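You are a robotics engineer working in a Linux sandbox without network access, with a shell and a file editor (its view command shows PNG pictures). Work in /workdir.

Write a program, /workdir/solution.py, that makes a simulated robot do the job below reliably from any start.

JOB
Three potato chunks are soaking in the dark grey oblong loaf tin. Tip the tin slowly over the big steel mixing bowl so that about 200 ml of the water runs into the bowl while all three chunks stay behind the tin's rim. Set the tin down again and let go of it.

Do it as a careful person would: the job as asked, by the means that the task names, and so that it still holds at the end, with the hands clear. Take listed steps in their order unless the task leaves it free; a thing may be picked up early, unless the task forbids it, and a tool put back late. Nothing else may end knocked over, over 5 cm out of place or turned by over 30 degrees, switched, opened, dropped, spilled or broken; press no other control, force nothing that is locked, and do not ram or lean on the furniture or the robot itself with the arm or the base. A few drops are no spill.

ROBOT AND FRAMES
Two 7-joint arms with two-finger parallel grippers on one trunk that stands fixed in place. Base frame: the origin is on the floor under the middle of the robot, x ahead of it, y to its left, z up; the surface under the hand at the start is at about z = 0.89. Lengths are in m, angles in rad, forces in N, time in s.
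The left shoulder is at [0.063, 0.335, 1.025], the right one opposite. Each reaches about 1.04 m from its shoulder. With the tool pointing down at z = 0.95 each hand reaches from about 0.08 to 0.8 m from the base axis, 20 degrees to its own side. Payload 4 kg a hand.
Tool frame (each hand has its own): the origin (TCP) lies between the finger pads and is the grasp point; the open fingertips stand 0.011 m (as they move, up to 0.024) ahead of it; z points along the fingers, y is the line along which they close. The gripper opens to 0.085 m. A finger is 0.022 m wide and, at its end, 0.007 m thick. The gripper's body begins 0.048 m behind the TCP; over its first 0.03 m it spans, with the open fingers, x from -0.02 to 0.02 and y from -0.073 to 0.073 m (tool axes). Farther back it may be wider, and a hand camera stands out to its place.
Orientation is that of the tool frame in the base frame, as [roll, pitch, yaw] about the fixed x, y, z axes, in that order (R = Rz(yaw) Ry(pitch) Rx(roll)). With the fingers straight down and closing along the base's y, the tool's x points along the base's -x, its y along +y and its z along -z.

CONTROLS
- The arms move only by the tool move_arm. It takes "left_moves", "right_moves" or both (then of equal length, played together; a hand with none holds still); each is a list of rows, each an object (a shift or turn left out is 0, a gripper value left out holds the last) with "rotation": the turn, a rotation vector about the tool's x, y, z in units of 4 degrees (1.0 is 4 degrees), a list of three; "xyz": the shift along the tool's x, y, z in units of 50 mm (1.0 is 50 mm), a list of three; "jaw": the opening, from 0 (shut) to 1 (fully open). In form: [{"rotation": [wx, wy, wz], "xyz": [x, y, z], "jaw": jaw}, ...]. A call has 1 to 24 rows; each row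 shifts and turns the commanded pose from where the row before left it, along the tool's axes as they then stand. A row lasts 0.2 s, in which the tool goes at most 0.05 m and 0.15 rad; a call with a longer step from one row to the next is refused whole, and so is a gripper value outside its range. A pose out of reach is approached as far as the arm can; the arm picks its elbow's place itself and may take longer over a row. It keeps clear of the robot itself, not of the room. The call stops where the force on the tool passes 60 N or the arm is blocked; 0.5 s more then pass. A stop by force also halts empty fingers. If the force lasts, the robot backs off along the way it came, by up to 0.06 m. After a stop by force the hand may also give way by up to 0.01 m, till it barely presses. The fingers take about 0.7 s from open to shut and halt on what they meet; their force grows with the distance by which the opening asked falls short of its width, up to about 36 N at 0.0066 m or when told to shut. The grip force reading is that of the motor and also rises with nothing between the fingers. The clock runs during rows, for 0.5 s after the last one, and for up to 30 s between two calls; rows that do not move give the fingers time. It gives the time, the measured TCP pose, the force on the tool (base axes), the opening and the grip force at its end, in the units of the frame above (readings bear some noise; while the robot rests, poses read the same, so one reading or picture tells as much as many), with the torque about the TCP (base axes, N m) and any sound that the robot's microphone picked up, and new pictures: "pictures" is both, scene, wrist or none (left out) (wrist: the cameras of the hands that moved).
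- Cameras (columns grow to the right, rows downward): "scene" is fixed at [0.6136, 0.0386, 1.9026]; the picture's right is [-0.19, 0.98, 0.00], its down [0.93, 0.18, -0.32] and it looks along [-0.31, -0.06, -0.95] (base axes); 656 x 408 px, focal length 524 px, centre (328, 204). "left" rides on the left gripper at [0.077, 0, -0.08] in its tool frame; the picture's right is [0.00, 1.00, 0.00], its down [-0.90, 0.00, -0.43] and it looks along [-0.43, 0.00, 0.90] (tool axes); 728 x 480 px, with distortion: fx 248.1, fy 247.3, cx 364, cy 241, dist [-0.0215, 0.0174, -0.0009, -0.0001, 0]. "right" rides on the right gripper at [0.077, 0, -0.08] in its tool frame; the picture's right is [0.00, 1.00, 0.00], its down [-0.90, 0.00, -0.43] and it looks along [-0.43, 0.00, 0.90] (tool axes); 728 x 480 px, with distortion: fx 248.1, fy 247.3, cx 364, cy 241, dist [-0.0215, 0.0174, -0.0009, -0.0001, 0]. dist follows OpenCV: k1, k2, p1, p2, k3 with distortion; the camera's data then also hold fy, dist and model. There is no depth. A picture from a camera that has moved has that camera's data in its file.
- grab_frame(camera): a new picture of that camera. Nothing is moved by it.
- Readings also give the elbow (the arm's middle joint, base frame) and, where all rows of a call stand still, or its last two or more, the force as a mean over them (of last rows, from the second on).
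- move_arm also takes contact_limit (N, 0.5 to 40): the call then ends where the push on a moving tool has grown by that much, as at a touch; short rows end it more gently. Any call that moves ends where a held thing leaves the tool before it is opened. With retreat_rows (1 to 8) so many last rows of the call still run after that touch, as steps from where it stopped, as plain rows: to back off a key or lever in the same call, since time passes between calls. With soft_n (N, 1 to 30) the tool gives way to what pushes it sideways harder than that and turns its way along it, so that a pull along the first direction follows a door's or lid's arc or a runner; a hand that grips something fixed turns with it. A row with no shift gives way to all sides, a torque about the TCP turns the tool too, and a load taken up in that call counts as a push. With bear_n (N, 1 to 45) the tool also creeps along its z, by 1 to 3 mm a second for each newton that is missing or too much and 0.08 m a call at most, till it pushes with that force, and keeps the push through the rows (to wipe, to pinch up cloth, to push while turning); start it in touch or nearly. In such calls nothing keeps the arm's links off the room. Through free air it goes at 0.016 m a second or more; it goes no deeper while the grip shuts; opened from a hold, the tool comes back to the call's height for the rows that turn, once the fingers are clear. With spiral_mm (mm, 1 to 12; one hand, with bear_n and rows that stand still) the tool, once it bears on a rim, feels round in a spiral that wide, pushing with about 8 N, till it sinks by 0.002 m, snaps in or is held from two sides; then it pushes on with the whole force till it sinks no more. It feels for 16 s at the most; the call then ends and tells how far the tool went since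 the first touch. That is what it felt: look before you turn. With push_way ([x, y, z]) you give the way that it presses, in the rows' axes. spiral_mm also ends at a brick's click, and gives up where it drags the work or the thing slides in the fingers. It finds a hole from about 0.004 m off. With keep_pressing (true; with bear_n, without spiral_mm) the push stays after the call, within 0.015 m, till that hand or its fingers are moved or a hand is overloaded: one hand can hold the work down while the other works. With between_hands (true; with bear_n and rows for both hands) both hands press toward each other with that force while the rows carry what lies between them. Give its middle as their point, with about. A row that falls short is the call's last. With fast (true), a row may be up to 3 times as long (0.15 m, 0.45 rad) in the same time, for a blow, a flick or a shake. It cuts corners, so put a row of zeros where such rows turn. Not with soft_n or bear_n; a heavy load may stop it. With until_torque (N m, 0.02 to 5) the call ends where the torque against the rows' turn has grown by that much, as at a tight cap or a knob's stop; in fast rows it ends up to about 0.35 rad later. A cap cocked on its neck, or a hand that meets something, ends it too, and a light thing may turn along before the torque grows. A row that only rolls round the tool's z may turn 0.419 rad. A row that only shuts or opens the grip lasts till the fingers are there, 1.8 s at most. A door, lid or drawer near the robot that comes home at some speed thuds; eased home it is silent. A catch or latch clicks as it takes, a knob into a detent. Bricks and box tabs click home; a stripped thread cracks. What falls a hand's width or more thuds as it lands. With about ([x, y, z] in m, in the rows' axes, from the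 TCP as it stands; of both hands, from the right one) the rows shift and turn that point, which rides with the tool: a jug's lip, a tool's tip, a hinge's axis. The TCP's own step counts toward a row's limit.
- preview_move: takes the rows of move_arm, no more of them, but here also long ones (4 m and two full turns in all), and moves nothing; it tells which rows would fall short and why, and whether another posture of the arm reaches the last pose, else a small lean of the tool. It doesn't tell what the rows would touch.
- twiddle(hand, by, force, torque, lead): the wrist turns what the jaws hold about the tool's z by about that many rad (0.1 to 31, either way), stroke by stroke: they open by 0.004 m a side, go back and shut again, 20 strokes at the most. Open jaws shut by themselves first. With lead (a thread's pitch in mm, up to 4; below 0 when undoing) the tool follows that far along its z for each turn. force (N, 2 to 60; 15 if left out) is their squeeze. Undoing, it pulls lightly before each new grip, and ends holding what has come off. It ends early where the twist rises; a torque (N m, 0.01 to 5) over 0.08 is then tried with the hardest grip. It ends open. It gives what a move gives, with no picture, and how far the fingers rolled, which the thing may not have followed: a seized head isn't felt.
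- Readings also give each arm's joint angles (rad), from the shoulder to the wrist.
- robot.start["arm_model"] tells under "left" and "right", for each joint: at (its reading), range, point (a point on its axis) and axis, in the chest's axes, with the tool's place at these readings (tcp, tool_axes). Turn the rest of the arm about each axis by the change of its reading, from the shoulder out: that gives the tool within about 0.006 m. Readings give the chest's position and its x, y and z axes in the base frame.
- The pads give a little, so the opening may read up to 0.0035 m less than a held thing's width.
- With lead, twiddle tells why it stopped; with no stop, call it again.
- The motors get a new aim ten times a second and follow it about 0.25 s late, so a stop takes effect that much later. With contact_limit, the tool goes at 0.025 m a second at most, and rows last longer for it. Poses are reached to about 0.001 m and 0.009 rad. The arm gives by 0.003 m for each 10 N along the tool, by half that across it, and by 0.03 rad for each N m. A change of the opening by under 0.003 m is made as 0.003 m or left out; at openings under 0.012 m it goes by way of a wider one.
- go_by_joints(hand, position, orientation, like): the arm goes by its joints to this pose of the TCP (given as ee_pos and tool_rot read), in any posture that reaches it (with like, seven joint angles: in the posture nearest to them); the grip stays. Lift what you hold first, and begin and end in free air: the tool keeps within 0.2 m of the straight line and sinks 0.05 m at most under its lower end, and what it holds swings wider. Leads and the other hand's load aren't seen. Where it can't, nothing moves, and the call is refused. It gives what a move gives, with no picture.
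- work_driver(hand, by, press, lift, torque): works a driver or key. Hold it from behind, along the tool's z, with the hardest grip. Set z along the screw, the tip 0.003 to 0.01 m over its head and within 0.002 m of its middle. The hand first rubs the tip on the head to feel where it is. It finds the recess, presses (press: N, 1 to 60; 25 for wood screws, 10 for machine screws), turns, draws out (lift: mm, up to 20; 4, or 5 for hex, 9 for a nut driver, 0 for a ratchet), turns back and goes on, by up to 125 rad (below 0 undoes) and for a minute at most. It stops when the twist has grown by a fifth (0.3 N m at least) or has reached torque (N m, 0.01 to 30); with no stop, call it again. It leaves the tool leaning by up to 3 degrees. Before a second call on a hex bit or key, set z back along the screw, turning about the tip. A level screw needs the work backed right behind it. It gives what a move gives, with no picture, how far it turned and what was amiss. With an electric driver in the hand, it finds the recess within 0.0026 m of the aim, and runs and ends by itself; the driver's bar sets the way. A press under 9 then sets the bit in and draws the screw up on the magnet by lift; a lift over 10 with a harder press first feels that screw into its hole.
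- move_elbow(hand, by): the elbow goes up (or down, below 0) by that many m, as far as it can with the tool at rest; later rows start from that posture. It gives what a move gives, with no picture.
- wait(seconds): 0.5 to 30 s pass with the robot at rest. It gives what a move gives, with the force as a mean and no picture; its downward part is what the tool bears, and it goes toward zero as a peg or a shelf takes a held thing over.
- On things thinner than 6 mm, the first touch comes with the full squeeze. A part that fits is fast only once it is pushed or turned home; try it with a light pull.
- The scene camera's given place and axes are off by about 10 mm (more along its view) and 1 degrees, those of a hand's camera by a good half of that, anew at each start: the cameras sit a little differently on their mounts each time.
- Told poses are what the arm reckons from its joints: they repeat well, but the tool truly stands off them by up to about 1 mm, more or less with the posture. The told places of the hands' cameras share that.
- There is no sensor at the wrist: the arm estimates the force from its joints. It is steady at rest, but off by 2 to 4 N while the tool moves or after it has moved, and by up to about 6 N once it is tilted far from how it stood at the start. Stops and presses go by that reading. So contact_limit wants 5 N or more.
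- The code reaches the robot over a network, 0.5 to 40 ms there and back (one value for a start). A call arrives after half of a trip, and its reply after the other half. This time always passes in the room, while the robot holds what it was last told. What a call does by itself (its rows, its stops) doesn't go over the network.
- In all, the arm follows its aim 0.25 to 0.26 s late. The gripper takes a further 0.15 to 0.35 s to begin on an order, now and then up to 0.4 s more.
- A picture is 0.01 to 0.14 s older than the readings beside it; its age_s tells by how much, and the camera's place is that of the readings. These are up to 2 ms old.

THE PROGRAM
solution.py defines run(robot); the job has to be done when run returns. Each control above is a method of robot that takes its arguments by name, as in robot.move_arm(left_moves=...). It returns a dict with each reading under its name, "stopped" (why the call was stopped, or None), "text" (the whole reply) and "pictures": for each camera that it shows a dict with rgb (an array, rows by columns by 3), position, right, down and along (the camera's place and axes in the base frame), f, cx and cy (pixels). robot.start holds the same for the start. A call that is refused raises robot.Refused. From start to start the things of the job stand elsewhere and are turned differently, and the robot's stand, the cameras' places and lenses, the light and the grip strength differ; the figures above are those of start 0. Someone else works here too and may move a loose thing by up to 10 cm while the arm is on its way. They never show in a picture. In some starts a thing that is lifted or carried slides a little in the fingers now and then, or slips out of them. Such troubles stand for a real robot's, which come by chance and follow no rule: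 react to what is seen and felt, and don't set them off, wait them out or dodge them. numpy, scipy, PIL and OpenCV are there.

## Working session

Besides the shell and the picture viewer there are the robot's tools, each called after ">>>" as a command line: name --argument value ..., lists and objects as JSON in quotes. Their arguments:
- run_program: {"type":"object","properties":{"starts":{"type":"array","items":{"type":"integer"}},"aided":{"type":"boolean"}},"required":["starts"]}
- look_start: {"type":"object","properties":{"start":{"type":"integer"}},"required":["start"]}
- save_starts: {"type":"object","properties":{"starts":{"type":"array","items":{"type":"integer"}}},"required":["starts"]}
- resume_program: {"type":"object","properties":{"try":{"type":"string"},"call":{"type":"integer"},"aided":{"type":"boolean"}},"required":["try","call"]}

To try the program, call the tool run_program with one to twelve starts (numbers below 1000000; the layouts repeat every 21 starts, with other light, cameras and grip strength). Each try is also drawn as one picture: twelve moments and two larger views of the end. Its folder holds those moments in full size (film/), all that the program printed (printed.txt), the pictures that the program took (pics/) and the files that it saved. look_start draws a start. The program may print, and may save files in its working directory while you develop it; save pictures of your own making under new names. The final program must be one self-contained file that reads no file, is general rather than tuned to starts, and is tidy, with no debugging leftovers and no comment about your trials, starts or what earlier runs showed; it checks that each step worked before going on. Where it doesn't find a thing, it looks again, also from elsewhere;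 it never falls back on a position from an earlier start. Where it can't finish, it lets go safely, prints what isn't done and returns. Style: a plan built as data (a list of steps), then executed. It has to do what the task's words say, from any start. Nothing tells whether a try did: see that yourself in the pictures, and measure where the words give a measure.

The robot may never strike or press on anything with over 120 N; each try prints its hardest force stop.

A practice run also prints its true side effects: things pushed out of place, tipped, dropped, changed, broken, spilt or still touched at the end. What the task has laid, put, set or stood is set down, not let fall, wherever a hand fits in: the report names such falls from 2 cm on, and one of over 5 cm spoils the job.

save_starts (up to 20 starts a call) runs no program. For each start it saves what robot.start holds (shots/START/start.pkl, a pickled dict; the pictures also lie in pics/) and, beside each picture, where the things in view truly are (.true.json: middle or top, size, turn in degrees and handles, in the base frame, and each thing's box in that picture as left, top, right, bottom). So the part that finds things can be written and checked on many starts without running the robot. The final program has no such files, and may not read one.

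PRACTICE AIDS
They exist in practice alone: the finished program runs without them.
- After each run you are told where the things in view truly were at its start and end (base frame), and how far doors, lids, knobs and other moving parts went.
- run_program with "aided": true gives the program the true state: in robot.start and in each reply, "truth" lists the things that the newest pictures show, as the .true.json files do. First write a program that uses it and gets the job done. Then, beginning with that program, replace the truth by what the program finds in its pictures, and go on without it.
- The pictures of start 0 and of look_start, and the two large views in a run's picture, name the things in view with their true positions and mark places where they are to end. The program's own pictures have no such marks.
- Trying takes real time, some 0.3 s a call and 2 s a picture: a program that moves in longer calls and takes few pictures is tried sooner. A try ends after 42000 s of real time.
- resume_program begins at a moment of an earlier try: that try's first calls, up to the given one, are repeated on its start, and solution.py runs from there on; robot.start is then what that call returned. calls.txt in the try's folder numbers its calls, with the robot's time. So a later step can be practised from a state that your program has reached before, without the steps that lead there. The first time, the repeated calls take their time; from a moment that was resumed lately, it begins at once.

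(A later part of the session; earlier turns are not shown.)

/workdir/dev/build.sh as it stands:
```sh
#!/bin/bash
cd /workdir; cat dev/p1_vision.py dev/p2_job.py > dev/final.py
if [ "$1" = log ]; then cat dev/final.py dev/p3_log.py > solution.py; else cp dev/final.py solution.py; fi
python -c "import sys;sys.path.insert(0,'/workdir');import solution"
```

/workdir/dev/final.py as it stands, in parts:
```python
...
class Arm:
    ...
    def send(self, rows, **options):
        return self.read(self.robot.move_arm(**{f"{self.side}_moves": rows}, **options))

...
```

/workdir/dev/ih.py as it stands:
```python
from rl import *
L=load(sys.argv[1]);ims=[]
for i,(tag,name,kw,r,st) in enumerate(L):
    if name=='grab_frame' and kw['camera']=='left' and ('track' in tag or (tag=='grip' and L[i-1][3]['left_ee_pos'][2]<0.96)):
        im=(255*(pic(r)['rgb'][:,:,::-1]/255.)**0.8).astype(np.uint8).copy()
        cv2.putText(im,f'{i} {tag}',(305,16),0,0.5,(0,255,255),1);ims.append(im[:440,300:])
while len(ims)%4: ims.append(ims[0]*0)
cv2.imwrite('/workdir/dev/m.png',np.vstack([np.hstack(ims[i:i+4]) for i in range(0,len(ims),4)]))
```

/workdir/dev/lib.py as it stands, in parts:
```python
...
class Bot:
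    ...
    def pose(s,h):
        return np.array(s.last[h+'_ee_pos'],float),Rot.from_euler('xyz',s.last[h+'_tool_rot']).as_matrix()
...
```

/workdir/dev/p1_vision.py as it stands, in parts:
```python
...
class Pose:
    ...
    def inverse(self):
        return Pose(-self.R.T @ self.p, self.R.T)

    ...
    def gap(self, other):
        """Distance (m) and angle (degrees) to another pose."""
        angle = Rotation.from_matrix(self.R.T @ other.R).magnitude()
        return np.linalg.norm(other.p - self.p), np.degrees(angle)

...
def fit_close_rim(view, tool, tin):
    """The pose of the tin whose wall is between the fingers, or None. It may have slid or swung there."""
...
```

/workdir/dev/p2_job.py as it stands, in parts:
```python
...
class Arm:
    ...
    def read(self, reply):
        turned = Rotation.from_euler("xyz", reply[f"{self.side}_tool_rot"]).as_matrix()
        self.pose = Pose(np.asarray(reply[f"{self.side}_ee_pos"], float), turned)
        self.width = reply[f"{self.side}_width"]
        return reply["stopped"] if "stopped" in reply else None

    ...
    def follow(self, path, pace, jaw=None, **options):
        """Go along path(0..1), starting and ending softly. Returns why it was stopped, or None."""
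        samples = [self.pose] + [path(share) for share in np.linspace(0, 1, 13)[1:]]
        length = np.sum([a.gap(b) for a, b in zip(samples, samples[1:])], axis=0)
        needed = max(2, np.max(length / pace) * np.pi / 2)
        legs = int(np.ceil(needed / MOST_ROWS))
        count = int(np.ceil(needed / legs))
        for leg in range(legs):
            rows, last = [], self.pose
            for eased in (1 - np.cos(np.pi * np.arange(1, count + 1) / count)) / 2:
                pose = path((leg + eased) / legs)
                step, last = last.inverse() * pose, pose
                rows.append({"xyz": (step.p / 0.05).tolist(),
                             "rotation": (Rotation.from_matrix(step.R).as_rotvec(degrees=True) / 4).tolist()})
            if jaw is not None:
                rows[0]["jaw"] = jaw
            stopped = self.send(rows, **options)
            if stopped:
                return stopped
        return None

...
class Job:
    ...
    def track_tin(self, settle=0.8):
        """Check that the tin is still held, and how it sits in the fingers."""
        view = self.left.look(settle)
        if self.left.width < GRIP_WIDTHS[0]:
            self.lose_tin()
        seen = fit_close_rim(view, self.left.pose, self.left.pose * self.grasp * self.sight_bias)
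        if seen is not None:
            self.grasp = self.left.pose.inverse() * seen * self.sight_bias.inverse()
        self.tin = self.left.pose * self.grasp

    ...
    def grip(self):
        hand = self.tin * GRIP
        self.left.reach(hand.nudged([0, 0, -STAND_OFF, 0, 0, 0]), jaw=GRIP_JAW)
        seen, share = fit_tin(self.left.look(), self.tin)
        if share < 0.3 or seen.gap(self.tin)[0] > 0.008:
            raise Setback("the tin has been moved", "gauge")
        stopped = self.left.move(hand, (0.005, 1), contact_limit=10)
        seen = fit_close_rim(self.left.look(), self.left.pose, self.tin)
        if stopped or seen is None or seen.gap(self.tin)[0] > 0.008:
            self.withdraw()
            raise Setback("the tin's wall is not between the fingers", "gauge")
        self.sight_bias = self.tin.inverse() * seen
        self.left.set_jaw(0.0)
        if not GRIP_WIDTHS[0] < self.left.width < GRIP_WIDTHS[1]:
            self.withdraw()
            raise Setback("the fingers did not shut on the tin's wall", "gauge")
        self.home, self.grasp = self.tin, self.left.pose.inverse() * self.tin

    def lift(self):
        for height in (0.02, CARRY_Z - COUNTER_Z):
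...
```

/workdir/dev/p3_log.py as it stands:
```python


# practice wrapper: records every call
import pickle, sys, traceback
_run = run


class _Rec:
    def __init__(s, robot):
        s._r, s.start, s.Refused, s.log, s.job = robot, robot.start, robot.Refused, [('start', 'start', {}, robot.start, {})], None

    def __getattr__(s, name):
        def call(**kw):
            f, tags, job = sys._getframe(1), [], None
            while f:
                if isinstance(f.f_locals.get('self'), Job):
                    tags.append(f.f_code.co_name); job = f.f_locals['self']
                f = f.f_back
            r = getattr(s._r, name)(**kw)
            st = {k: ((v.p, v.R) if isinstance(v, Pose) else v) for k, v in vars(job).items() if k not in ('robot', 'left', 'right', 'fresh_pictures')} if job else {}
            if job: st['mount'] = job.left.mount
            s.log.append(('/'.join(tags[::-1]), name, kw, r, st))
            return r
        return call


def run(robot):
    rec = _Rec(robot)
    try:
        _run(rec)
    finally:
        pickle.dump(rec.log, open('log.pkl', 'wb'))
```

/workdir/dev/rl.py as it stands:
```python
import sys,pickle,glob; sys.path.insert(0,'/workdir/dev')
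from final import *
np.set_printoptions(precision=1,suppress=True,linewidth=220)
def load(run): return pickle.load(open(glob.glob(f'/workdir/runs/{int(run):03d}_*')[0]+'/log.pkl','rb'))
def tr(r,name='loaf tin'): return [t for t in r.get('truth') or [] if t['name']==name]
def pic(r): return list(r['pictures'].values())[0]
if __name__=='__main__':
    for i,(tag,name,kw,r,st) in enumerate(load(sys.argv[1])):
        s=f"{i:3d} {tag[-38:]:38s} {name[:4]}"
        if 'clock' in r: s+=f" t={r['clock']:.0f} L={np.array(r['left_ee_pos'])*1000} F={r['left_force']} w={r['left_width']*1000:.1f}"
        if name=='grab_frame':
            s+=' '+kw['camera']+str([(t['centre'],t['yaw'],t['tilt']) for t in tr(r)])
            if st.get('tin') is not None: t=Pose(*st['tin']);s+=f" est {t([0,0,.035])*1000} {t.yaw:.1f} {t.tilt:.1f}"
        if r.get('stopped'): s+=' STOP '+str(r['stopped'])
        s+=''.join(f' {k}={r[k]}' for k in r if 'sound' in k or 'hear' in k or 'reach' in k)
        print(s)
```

View /workdir/dev/m.png

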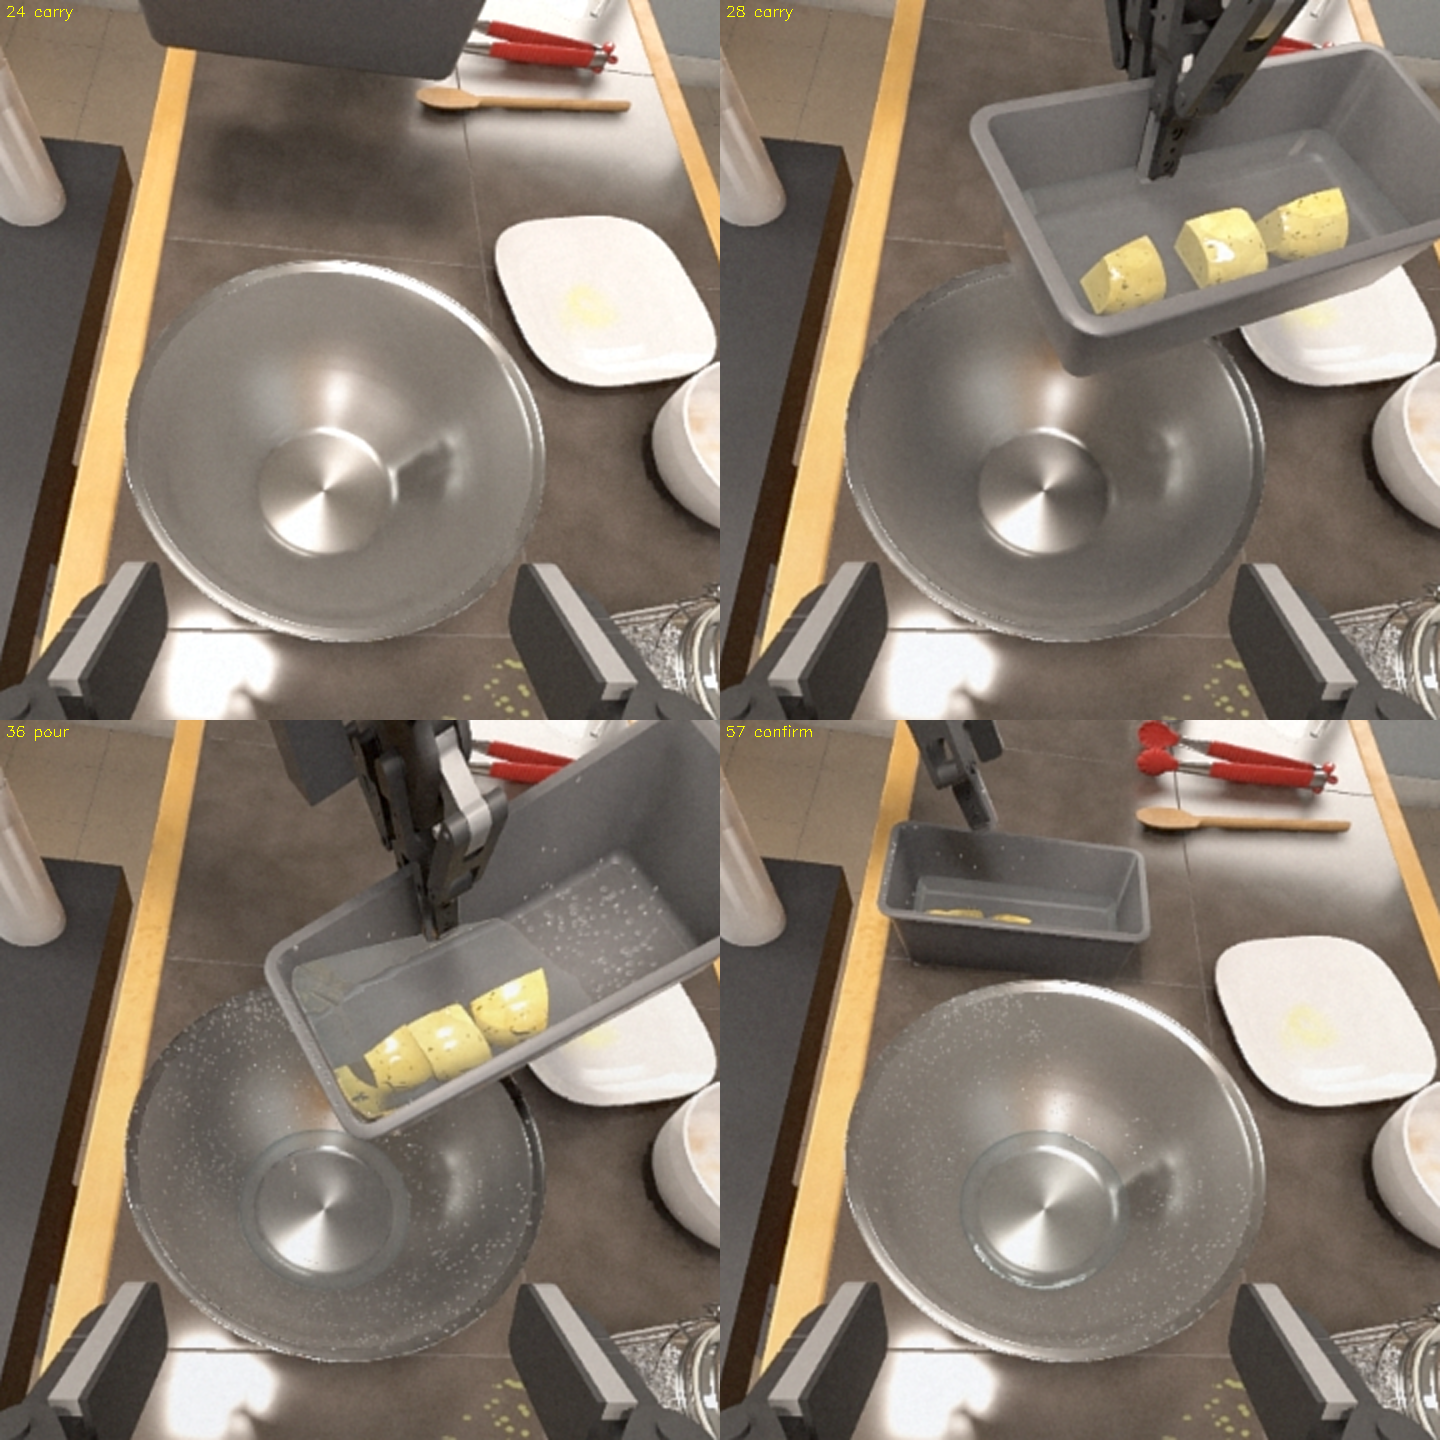

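```bash
cd /workdir; python - <<'E'
s=open('dev/p2_job.py').read()
s=s.replace('''        seen = fit_close_rim(view, self.left.pose, self.left.pose * self.grasp * self.sight_bias)
        if seen is not None:
            self.grasp = self.left.pose.inverse() * seen * self.sight_bias.inverse()
''','')
s=s.replace('''        self.home, self.grasp = self.tin, self.left.pose.inverse() * self.tin
''','''        self.home, self.grasp = self.tin, self.left.pose.inverse() * self.tin
        self.track_tin()
''')
s=s.replace("if stopped or seen is None or seen.gap(self.tin)[0] > 0.008:","if stopped:").replace("        self.sight_bias = self.tin.inverse() * seen\n","")
open('dev/p2_job.py','w').write(s)
E
dev/build.sh log
```

```text
(no output)
```

>>> run_program --starts '[1,3,4,5,6,7]' --aided true

```text
start 1: the program ran to its end; ended at 142 s after 68 calls; force stops 0; side effects: none; picture: runs/007_start1/film.png
truly, at the start (base frame, m): loaf tin middle [0.48, 0.17, 0.925], turned 180.0 degrees; steel mixing bowl middle [0.482, -0.125, 0.952], turned 87.0 degrees; potato chunk middle [0.416, 0.168, 0.907], turned -179.0 degrees; potato chunk middle [0.481, 0.168, 0.91], turned 179.0 degrees; potato chunk middle [0.546, 0.169, 0.909], turned 180.0 degrees; wire clasp middle [0.73, -0.237, 1.029], turned to 0.0 degrees (shut 0.0, open 150.0); rosemary sprig middle [0.496, -0.453, 0.966], turned 134.0 degrees; red onion slice middle [0.535, -0.416, 0.938], turned -153.0 degrees
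truly, at the end (base frame, m): loaf tin middle [0.479, 0.169, 0.925], turned 180.0 degrees; steel mixing bowl middle [0.482, -0.125, 0.952], turned 87.0 degrees; potato chunk middle [0.435, 0.143, 0.91], turned -170.0 degrees; potato chunk middle [0.48, 0.138, 0.909], turned -165.0 degrees; potato chunk middle [0.395, 0.141, 0.907], turned -177.0 degrees; wire clasp middle [0.73, -0.237, 1.029], turned to 0.0 degrees (shut 0.0, open 150.0); orange pepper strip middle [0.461, -0.478, 0.948], turned 161.0 degrees; potato chunk middle [0.461, -0.462, 0.931], turned -125.0 degrees; potato chunk middle [0.578, -0.427, 0.934], turned -58.0 degrees; green pepper strip middle [0.414, -0.468, 0.939], turned 178.0 degrees; red pepper strip middle [0.431, -0.496, 0.945], turned -143.0 degrees; rosemary sprig middle [0.371, -0.496, 0.958], turned 16.0 degrees; potato chunk middle [0.404, -0.487, 0.939], turned 109.0 degrees; salt jar lid middle [0.753, -0.288, 1.03], turned to -0.0 degrees (shut 0.0, open 125.0); cutlery drawer middle [0.527, 0.073, 0.721], slid to 0.0 (shut 0.0, open 0.4); potato chunk middle [0.366, -0.496, 0.931], turned -56.0 degrees
truly, parts that move: wire clasp turns from 0 (shut) to 150 (open) degrees: 0 at the start, 0 to 0 on the way, 0 at the end; salt jar lid turns from 0 (shut) to 125 (open) degrees: -0 at the start, -0 to -0 on the way, -0 at the end; cutlery drawer slides from 0 (shut) to 400 (open) mm: 0 at the start, 0 to 0 on the way, 0 at the end
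The tin holds 614 ml.
At 22.1 degrees: 153 ml poured (by tilt 153, in bowl None).
At 23.2 degrees: 185 ml poured (by tilt 185, in bowl None).
At 23.9 degrees: 203 ml poured (by tilt 203, in bowl None).
The tin holds 558 ml, less by 56; bowl 89.18575496986097; chunks 0.81.
Done.

start 3: the program ran to its end; ended at 145 s after 69 calls; force stops 0; side effects: none; picture: runs/007_start3/film.png
truly, at the start (base frame, m): loaf tin middle [0.43, 0.22, 0.925], turned 180.0 degrees; steel mixing bowl middle [0.435, -0.11, 0.952], turned 2.0 degrees; potato chunk middle [0.367, 0.218, 0.907], turned -180.0 degrees; potato chunk middle [0.431, 0.218, 0.91], turned 179.0 degrees; potato chunk middle [0.496, 0.219, 0.909], turned -180.0 degrees; wire clasp middle [0.68, -0.187, 1.029], turned to 0.0 degrees (shut 0.0, open 150.0); rosemary sprig middle [0.447, -0.403, 0.966], turned 134.0 degrees; red onion slice middle [0.485, -0.366, 0.938], turned -153.0 degrees; salt jar lid middle [0.704, -0.238, 1.03], turned to -0.0 degrees (shut 0.0, open 125.0); red onion slice middle [0.495, -0.378, 0.936], turned 134.0 degrees; potato chunk middle [0.454, -0.384, 0.923], turned 114.0 degrees; green pepper strip middle [0.364, -0.418, 0.939], turned 178.0 degrees; potato chunk middle [0.411, -0.412, 0.931], turned -125.0 degrees; orange pepper strip middle [0.411, -0.428, 0.948], turned 161.0 degrees; potato chunk middle [0.528, -0.377, 0.934], turned -58.0 degrees; rosemary sprig middle [0.321, -0.446, 0.958], turned 16.0 degrees
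truly, at the end (base frame, m): loaf tin middle [0.43, 0.22, 0.925], turned 180.0 degrees; steel mixing bowl middle [0.435, -0.11, 0.952], turned 2.0 degrees; potato chunk middle [0.38, 0.2, 0.91], turned -176.0 degrees; potato chunk middle [0.419, 0.194, 0.909], turned 171.0 degrees; potato chunk middle [0.345, 0.193, 0.907], turned -176.0 degrees; rosemary sprig middle [0.447, -0.403, 0.966], turned 134.0 degrees; red onion slice middle [0.485, -0.366, 0.938], turned -153.0 degrees; potato chunk middle [0.454, -0.384, 0.923], turned 114.0 degrees; orange pepper strip middle [0.411, -0.428, 0.948], turned 161.0 degrees; potato chunk middle [0.411, -0.412, 0.931], turned -125.0 degrees; green pepper strip middle [0.364, -0.418, 0.939], turned 178.0 degrees; potato chunk middle [0.528, -0.377, 0.934], turned -58.0 degrees; potato chunk middle [0.452, -0.42, 0.933], turned -14.0 degrees; potato chunk middle [0.5, -0.426, 0.944], turned -33.0 degrees; red pepper strip middle [0.381, -0.446, 0.945], turned -143.0 degrees; rosemary sprig middle [0.321, -0.446, 0.958], turned 16.0 degrees
truly, parts that move: wire clasp turns from 0 (shut) to 150 (open) degrees: 0 at the start, 0 to 0 on the way, 0 at the end; salt jar lid turns from 0 (shut) to 125 (open) degrees: -0 at the start, -0 to -0 on the way, -0 at the end
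The tin holds 579 ml.
At 22.9 degrees: 141 ml poured (by tilt 141, in bowl None).
At 24.8 degrees: 184 ml poured (by tilt 189, in bowl 183.9221412490251).
At 25.2 degrees: 195 ml poured (by tilt 202, in bowl 195.2907306872646).
The tin holds 399 ml, less by 180; bowl 183.9221412490251; chunks 0.85.
Done.

start 4: the program ran to its end; ended at 72 s after 40 calls; force stops 0; side effects: loaf tin tipped; spilled 551 ml or g; something was spilt; picture: runs/007_start4/film.png
truly, at the start (base frame, m): loaf tin middle [0.43, 0.12, 0.925], turned 180.0 degrees; steel mixing bowl middle [0.449, -0.213, 0.952], turned 179.0 degrees; potato chunk middle [0.431, 0.119, 0.91], turned 180.0 degrees; potato chunk middle [0.496, 0.118, 0.909], turned 180.0 degrees; wire clasp middle [0.68, -0.286, 1.029], turned to 0.0 degrees (shut 0.0, open 150.0); rosemary sprig middle [0.447, -0.503, 0.966], turned 134.0 degrees; red onion slice middle [0.486, -0.466, 0.938], turned -153.0 degrees
truly, at the end (base frame, m): loaf tin middle [0.424, 0.219, 0.945], turned 177.0 degrees; steel mixing bowl middle [0.449, -0.213, 0.952], turned 179.0 degrees; red onion slice middle [0.486, -0.466, 0.938], turned -153.0 degrees; potato chunk middle [0.528, -0.477, 0.934], turned -58.0 degrees; tomato wedge middle [0.51, -0.47, 0.905], turned -42.0 degrees; wire clasp middle [0.68, -0.286, 1.029], turned to 0.0 degrees (shut 0.0, open 150.0); salt jar lid middle [0.704, -0.338, 1.03], turned to -0.0 degrees (shut 0.0, open 125.0); shaker cap middle [0.715, -0.425, 0.979], turned 180.0 degrees; salt jar middle [0.704, -0.338, 0.954], turned -155.0 degrees; lemon half middle [0.669, -0.451, 0.904]; potato chunk middle [0.497, 0.107, 0.902], turned -162.0 degrees; potato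 chunk middle [0.443, 0.137, 0.904], turned -173.0 degrees; pepper shaker middle [0.715, -0.425, 0.938], turned 180.0 degrees; roasting pan middle [0.421, -0.646, 0.927], turned -156.0 degrees; wooden spoon middle [0.72, 0.36, 0.898], turned -172.0 degrees; potato chunk middle [0.389, 0.19, 0.911], turned -112.0 degrees
truly, parts that move: wire clasp turns from 0 (shut) to 150 (open) degrees: 0 at the start, 0 to 0 on the way, 0 at the end; salt jar lid turns from 0 (shut) to 125 (open) degrees: -0 at the start, -0 to -0 on the way, -0 at the end; cutlery drawer slides from 0 (shut) to 400 (open) mm: 0 at the start, 0 to 0 on the way, 0 at the end; pan handle turns from 0 (shut) to 95 (open) degrees: -0 at the start, -0 to -0 on the way, -0 at the end
The tin holds 688 ml.
Step 'lift': the tin slipped out of the fingers.
Step 'find': the tin is not to be seen standing.
Not done: find the tin and the bowl; get a view into the bowl; measure the water in the tin; grip the tin's wall; lift the tin; carry the tin over the bowl; pour 200 ml into the bowl; tip the tin back; set the tin down; let go of the tin; confirm the amount and the chunks.

start 5: the program ran to its end; ended at 156 s after 73 calls; force stops 0; side effects: none; picture: runs/007_start5/film.png
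truly, at the start (base frame, m): loaf tin middle [0.48, 0.17, 0.925], turned 180.0 degrees; steel mixing bowl middle [0.492, -0.144, 0.952], turned 5.0 degrees; potato chunk middle [0.481, 0.168, 0.91], turned 180.0 degrees; potato chunk middle [0.546, 0.168, 0.909], turned 180.0 degrees; rosemary sprig middle [0.496, -0.453, 0.966], turned 134.0 degrees; green pepper strip middle [0.414, -0.468, 0.939], turned 178.0 degrees; rosemary sprig middle [0.371, -0.496, 0.958], turned 16.0 degrees; red onion slice middle [0.535, -0.416, 0.938], turned -153.0 degrees
truly, at the end (base frame, m): loaf tin middle [0.478, 0.17, 0.925], turned 179.0 degrees; steel mixing bowl middle [0.492, -0.144, 0.952], turned 5.0 degrees; potato chunk middle [0.432, 0.145, 0.91], turned -175.0 degrees; potato chunk middle [0.473, 0.139, 0.909], turned -164.0 degrees; potato chunk middle [0.394, 0.142, 0.907], turned -176.0 degrees; rosemary sprig middle [0.496, -0.453, 0.966], turned 134.0 degrees; red onion slice middle [0.535, -0.416, 0.938], turned -153.0 degrees; red onion slice middle [0.545, -0.428, 0.936], turned 134.0 degrees; potato chunk middle [0.504, -0.434, 0.923], turned 114.0 degrees; orange pepper strip middle [0.461, -0.478, 0.948], turned 161.0 degrees; potato chunk middle [0.461, -0.462, 0.931], turned -125.0 degrees; potato chunk middle [0.578, -0.427, 0.934], turned -58.0 degrees; green pepper strip middle [0.414, -0.468, 0.939], turned 178.0 degrees; potato chunk middle [0.502, -0.47, 0.933], turned -14.0 degrees; wire clasp middle [0.73, -0.237, 1.029], turned to 0.0 degrees (shut 0.0, open 150.0); potato chunk middle [0.55, -0.476, 0.944], turned -33.0 degrees
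truly, parts that move: wire clasp turns from 0 (shut) to 150 (open) degrees: 0 at the start, 0 to 0 on the way, 0 at the end
The tin holds 652 ml.
At 20.8 degrees: 149 ml poured (by tilt 149, in bowl None).
At 22.1 degrees: 189 ml poured (by tilt 189, in bowl None).
At 22.5 degrees: 121 ml poured (by tilt 203, in bowl 121.24345168581159).
At 24.6 degrees: 191 ml poured (by tilt 256, in bowl 191.4539578639475).
The tin holds 498 ml, less by 154; bowl 176.5767401644571; chunks 0.86.
Done.

start 6: the program ran to its end; ended at 76 s after 27 calls; force stops 0; side effects: none; picture: runs/007_start6/film.png
truly, at the start (base frame, m): loaf tin middle [0.48, 0.17, 0.925], turned 180.0 degrees; steel mixing bowl middle [0.498, -0.172, 0.952], turned -12.0 degrees; potato chunk middle [0.416, 0.168, 0.907], turned -179.0 degrees; potato chunk middle [0.481, 0.168, 0.91], turned 179.0 degrees; potato chunk middle [0.546, 0.169, 0.909], turned 180.0 degrees; rosemary sprig middle [0.496, -0.453, 0.966], turned 134.0 degrees; rosemary sprig middle [0.371, -0.496, 0.958], turned 16.0 degrees; green pepper strip middle [0.414, -0.468, 0.939], turned 178.0 degrees
truly, at the end (base frame, m): loaf tin middle [0.48, 0.17, 0.925], turned 180.0 degrees; steel mixing bowl middle [0.498, -0.172, 0.952], turned -12.0 degrees; potato chunk middle [0.481, 0.168, 0.91], turned 179.0 degrees; potato chunk middle [0.416, 0.168, 0.907], turned -179.0 degrees; potato chunk middle [0.546, 0.169, 0.909], turned 180.0 degrees; rosemary sprig middle [0.496, -0.453, 0.966], turned 134.0 degrees; red onion slice middle [0.535, -0.416, 0.938], turned -153.0 degrees; red onion slice middle [0.545, -0.428, 0.936], turned 134.0 degrees; potato chunk middle [0.504, -0.434,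 0.923], turned 114.0 degrees; red onion slice middle [0.479, -0.439, 0.921], turned 9.0 degrees; potato chunk middle [0.461, -0.462, 0.931], turned -125.0 degrees; potato chunk middle [0.578, -0.427, 0.934], turned -58.0 degrees; tomato wedge middle [0.56, -0.42, 0.905], turned -42.0 degrees; tomato wedge middle [0.567, -0.457, 0.928], turned -26.0 degrees; wire clasp middle [0.73, -0.237, 1.029], turned to 0.0 degrees (shut 0.0, open 150.0); lamb piece middle [0.551, -0.46, 0.908], turned 170.0 degrees
truly, parts that move: wire clasp turns from 0 (shut) to 150 (open) degrees: 0 at the start, 0 to 0 on the way, 0 at the end
Step 'gauge': the water in the tin cannot be measured.
Not done: measure the water in the tin; grip the tin's wall; lift the tin; carry the tin over the bowl; pour 200 ml into the bowl; tip the tin back; set the tin down; let go of the tin; confirm the amount and the chunks.

start 7: the program ran to its end; ended at 251 s after 109 calls; force stops 0; side effects: none; picture: runs/007_start7/film.png
truly, at the start (base frame, m): loaf tin middle [0.48, 0.12, 0.925], turned 180.0 degrees; steel mixing bowl middle [0.482, -0.219, 0.952], turned -65.0 degrees; potato chunk middle [0.416, 0.118, 0.907], turned -180.0 degrees; potato chunk middle [0.481, 0.118, 0.91], turned 179.0 degrees; potato chunk middle [0.546, 0.119, 0.909], turned 180.0 degrees
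truly, at the end (base frame, m): loaf tin middle [0.48, 0.121, 0.925], turned 179.0 degrees; steel mixing bowl middle [0.482, -0.219, 0.952], turned -65.0 degrees; potato chunk middle [0.439, 0.098, 0.91], turned -178.0 degrees; potato chunk middle [0.478, 0.095, 0.909], turned -177.0 degrees; potato chunk middle [0.403, 0.097, 0.907], turned -178.0 degrees; rosemary sprig middle [0.496, -0.503, 0.966], turned 134.0 degrees; red onion slice middle [0.535, -0.466, 0.938], turned -153.0 degrees; red onion slice middle [0.545, -0.478, 0.936], turned 134.0 degrees; potato chunk middle [0.504, -0.484, 0.923], turned 114.0 degrees; red onion slice middle [0.479, -0.489, 0.921], turned 9.0 degrees; potato chunk middle [0.578, -0.477, 0.934], turned -58.0 degrees; tomato wedge middle [0.56, -0.47, 0.905], turned -42.0 degrees; wire clasp middle [0.729, -0.287, 1.029], turned to 0.0 degrees (shut 0.0, open 150.0); lamb piece middle [0.551, -0.51, 0.908], turned 170.0 degrees; salt jar lid middle [0.753, -0.338, 1.03], turned to -0.0 degrees (shut 0.0, open 125.0); shaker cap middle [0.765, -0.425, 0.979], turned 180.0 degrees
truly, parts that move: wire clasp turns from 0 (shut) to 150 (open) degrees: 0 at the start, 0 to 0 on the way, 0 at the end; salt jar lid turns from 0 (shut) to 125 (open) degrees: -0 at the start, -0 to -0 on the way, -0 at the end
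The tin holds 795 ml.
Step 'grip': the tin has been moved.
The tin holds 726 ml.
At 18.4 degrees: 131 ml poured (by tilt 131, in bowl None).
At 19.9 degrees: 191 ml poured (by tilt 191, in bowl None).
Step 'confirm': the water in the tin cannot be measured.
Not done: confirm the amount and the chunks.
```

```bash
cd /workdir/dev; sed -i "s|def load(run): .*|def load(run): return pickle.load(open(glob.glob('/workdir/runs/%03d_start%s/log.pkl'%(int(run.split('_')[0]),run.split('_')[1] if '_' in run else '*'))[0],'rb'))|" rl.py; python rl.py 7_4 | sed -n 10,32p; python ih.py 7_4; python - <<'E'
from rl import *
L=load('7_4')
for i in range(18,27): print(i,L[i][3]['text'][:900].replace('\n',' | ') if L[i][1]=='move_arm' else '')
E
```

```text
  9 gauge/inspect_tin                      grab left[([0.43, 0.12, 0.925], 180.0, 0)] est [429.9 118.4 925. ] -0.2 0.0
 10 grip                                   move t=28 L=[ 409.9  196.7 1014.8] F=[-0.8, 1.0, 1.4] w=32.8
 11 grip                                   wait t=29 L=[ 409.7  196.4 1014.8] F=[-0.6, 1.0, 1.5] w=32.8
 12 grip                                   grab left[([0.43, 0.12, 0.925], 180.0, 0)] est [429.8 119.9 925. ] -0.1 0.0
 13 grip                                   move t=32 L=[409.5 185.1 975.5] F=[-1.3, 1.4, 1.8] w=32.8
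 14 grip                                   move t=36 L=[410.6 174.6 938.8] F=[-0.2, 0.0, 2.4] w=32.8
 15 grip                                   wait t=37 L=[410.5 174.7 938.9] F=[-0.3, 0.2, 2.5] w=32.8
 16 grip                                   grab left[([0.43, 0.12, 0.925], 180.0, 0)] est [429.8 119.9 925. ] -0.1 0.0
 17 grip                                   move t=38 L=[410.5 175.  938.3] F=[0.6, 0.8, 2.1] w=8.5
 18 grip/track_tin                         wait t=40 L=[410.5 175.  938.3] F=[0.2, 1.4, 2.3] w=8.5
 19 grip/track_tin                         grab left[([0.43, 0.12, 0.925], 180.0, 0)] est [429.8 119.9 925. ] -0.1 0.0
 20 lift/bring_to/bring                    move t=41 L=[410.6 175.3 958.2] F=[-1.9, -1.1, -9.9] w=8.5
 21 lift/track_tin                         wait t=42 L=[409.8 174.9 958.4] F=[-0.4, -0.9, -9.1] w=8.5
 22 lift/track_tin                         grab left[([0.429, 0.12, 0.944], 180.0, 0)] est [429.7 120.2 944.6] -0.2 0.4
 23 lift/bring_to/bring                    move t=45 L=[ 410.9  174.3 1070.4] F=[-2.2, 0.8, 1.4] w=0.0 STOP stopped in row 14 (left hand): the held thing left the tool; the commanded pose is now the measured one
 24 lift/bring_to/bring/lose_tin/withdraw  move t=47 L=[ 410.9  174.3 1070. ] F=[-2.7, 0.9, 1.4] w=32.0
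 25 lift/bring_to/bring/lose_tin/withdraw  move t=48 L=[ 410.5  196.1 1147.5] F=[-0.5, 0.8, 0.0] w=32.0
 26 find/survey_views                      move t=49 L=[ 410.6  195.8 1150.3] F=[-1.2, 0.4, -0.3] w=32.0
 27 find/survey_views                      move t=54 L=[ 450.8  163.  1249.1] F=[-0.9, 0.9, -0.3] w=84.8
 28 find/survey_views                      wait t=55 L=[ 450.7  163.  1249. ] F=[-0.8, 1.0, -0.3] w=84.8
 29 find/survey_views                      grab left[([0.424, 0.219, 0.945], 177.0, 76)] est [ 430.1  119.1 1057.4] -0.2 0.3
 30 find/survey_views                      grab scene[([0.424, 0.219, 0.945], 177.0, 76)] est [ 430.1  119.1 1057.4] -0.2 0.3
 31 find/survey_views                      move t=60 L=[ 450.7  163.  1249. ] F=[-0.9, 1.0, -0.3] w=84.8
18 
19 
20 clock: 40.8 | left_ee_pos: [0.4106, 0.1753, 0.9582] | left_tool_rot: [2.876, 0.005, -0.002] | left_force: [-1.9, -1.1, -9.9] | left_moment: [0.67, 0.07, 0.14] | left_width: 0.0085 | left_grasp_force: 36.9 | left_joint angles: [0.024, 0.25, -0.22, 1.923, -0.257, 0.932, -0.086] | left_elbow: [0.163, 0.333, 1.4328] | right_ee_pos: [0.4226, -0.3575, 1.1705] | right_tool_rot: [2.981, -0.819, 1.688] | right_force: [-1.6, 0.7, 1.2] | right_moment: [-0.41, -0.18, -0.11] | right_width: 0.0852 | right_grasp_force: 0.0 | right_joint angles: [-0.236, 0.291, 0.567, 1.475, -0.808, 1.953, 2.344] | right_elbow: [0.1789, -0.365, 1.427] | left joints allow a turn about the tool's z of: [4.712, -3.142] | chest position: [0.0, 0.0003, 1.0248] | chest axes: [[1.0, 0.0, -0.0002], [0.0, 1.0, -0.0001], [0.0002, 0.0001, 1.0]]
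21 
22 
23 clock: 45.3 | left_ee_pos: [0.4109, 0.1743, 1.0704] | left_tool_rot: [2.868, -0.003, -0.002] | left_force: [-2.2, 0.8, 1.4] | left_moment: [-0.16, -0.25, 0.07] | left_width: 0.0 | left_grasp_force: 31.3 | left_joint angles: [0.012, 0.133, -0.216, 1.679, -0.248, 1.278, -0.159] | left_elbow: [0.1141, 0.3351, 1.442] | right_ee_pos: [0.4224, -0.3575, 1.1705] | right_tool_rot: [2.981, -0.819, 1.688] | right_force: [-1.6, 0.2, 2.2] | right_moment: [-0.42, -0.14, -0.19] | right_width: 0.0852 | right_grasp_force: 0.1 | right_joint angles: [-0.236, 0.291, 0.567, 1.475, -0.808, 1.953, 2.344] | right_elbow: [0.1789, -0.365, 1.427] | left joints allow a turn about the tool's z of: [3.316, -2.967] | chest position: [-0.0001, 0.0002, 1.0248] | chest axes: [[1.0, 0.0, 0.0], [0.0, 1.0, 0.0], [0.0, 0.0, 1.0]] | stopped in row 14 (left hand): the held thing left the tool; the commanded pose is now the measured one
24 clock: 46.6 | left_ee_pos: [0.4109, 0.1743, 1.07] | left_tool_rot: [2.869, -0.003, -0.002] | left_force: [-2.7, 0.9, 1.4] | left_mean force: [-2.79, 0.75, 1.14] | left_moment: [-0.15, -0.34, 0.12] | left_width: 0.032 | left_grasp_force: 0.1 | left_joint angles: [0.012, 0.133, -0.216, 1.679, -0.248, 1.278, -0.159] | left_elbow: [0.1151, 0.335, 1.4419] | right_ee_pos: [0.4224, -0.3576, 1.1705] | right_tool_rot: [2.981, -0.819, 1.688] | right_force: [-1.6, 0.3, 1.9] | right_mean force: [-1.68, 0.26, 2.05] | right_moment: [-0.4, -0.15, -0.19] | right_width: 0.0852 | right_grasp_force: 0.1 | right_joint angles: [-0.236, 0.291, 0.567, 1.475, -0.808, 1.953, 2.344] | right_elbow: [0.1789, -0.365, 1.427] | left joints allow a turn about the tool's z of: [3.316, -2.967] | chest position: [-0.0001, 0.0002, 1.0248] | chest axes: [[1.0, 0.0, 0.0], [0.0, 1.0, 0.0], [0.0, 0.0, 1.0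]]
25 clock: 48.0 | left_ee_pos: [0.4105, 0.1961, 1.1475] | left_tool_rot: [2.868, -0.003, 0.0] | left_force: [-0.5, 0.8, 0.0] | left_moment: [-0.21, -0.05, -0.04] | left_width: 0.032 | left_grasp_force: 0.1 | left_joint angles: [-0.024, 0.099, -0.187, 1.468, -0.251, 1.531, -0.155] | left_elbow: [0.0998, 0.336, 1.4439] | right_ee_pos: [0.4224, -0.3575, 1.1705] | right_tool_rot: [2.981, -0.819, 1.688] | right_force: [-1.8, 0.5, 1.9] | right_moment: [-0.41, -0.18, -0.22] | right_width: 0.0852 | right_grasp_force: 0.1 | right_joint angles: [-0.236, 0.291, 0.567, 1.475, -0.808, 1.953, 2.344] | right_elbow: [0.1789, -0.365, 1.427] | left joints allow a turn about the tool's z of: [3.142, -2.793] | chest position: [-0.0001, 0.0002, 1.0248] | chest axes: [[1.0, 0.0, 0.0], [0.0, 1.0, 0.0], [0.0, 0.0, 1.0]]
26 clock: 48.9 | left_ee_pos: [0.4106, 0.1958, 1.1503] | left_tool_rot: [2.868, -0.003, -0.002] | left_force: [-1.2, 0.4, -0.3] | left_moment: [-0.12, -0.1, -0.06] | left_width: 0.032 | left_grasp_force: 0.0 | left_joint angles: [-0.024, 0.099, -0.187, 1.457, -0.251, 1.539, -0.157] | left_elbow: [0.1012, 0.3361, 1.444] | right_ee_pos: [0.4224, -0.3576, 1.1705] | right_tool_rot: [2.981, -0.819, 1.688] | right_force: [-1.8, 0.4, 1.6] | right_moment: [-0.39, -0.19, -0.22] | right_width: 0.0852 | right_grasp_force: 0.1 | right_joint angles: [-0.236, 0.291, 0.567, 1.475, -0.808, 1.953, 2.344] | right_elbow: [0.1789, -0.365, 1.427] | left joints allow a turn about the tool's z of: [3.142, -2.793] | chest position: [-0.0001, 0.0002, 1.0248] | chest axes: [[1.0, 0.0, 0.0], [0.0, 1.0, 0.0], [0.0, 0.0, 1.0]]
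```

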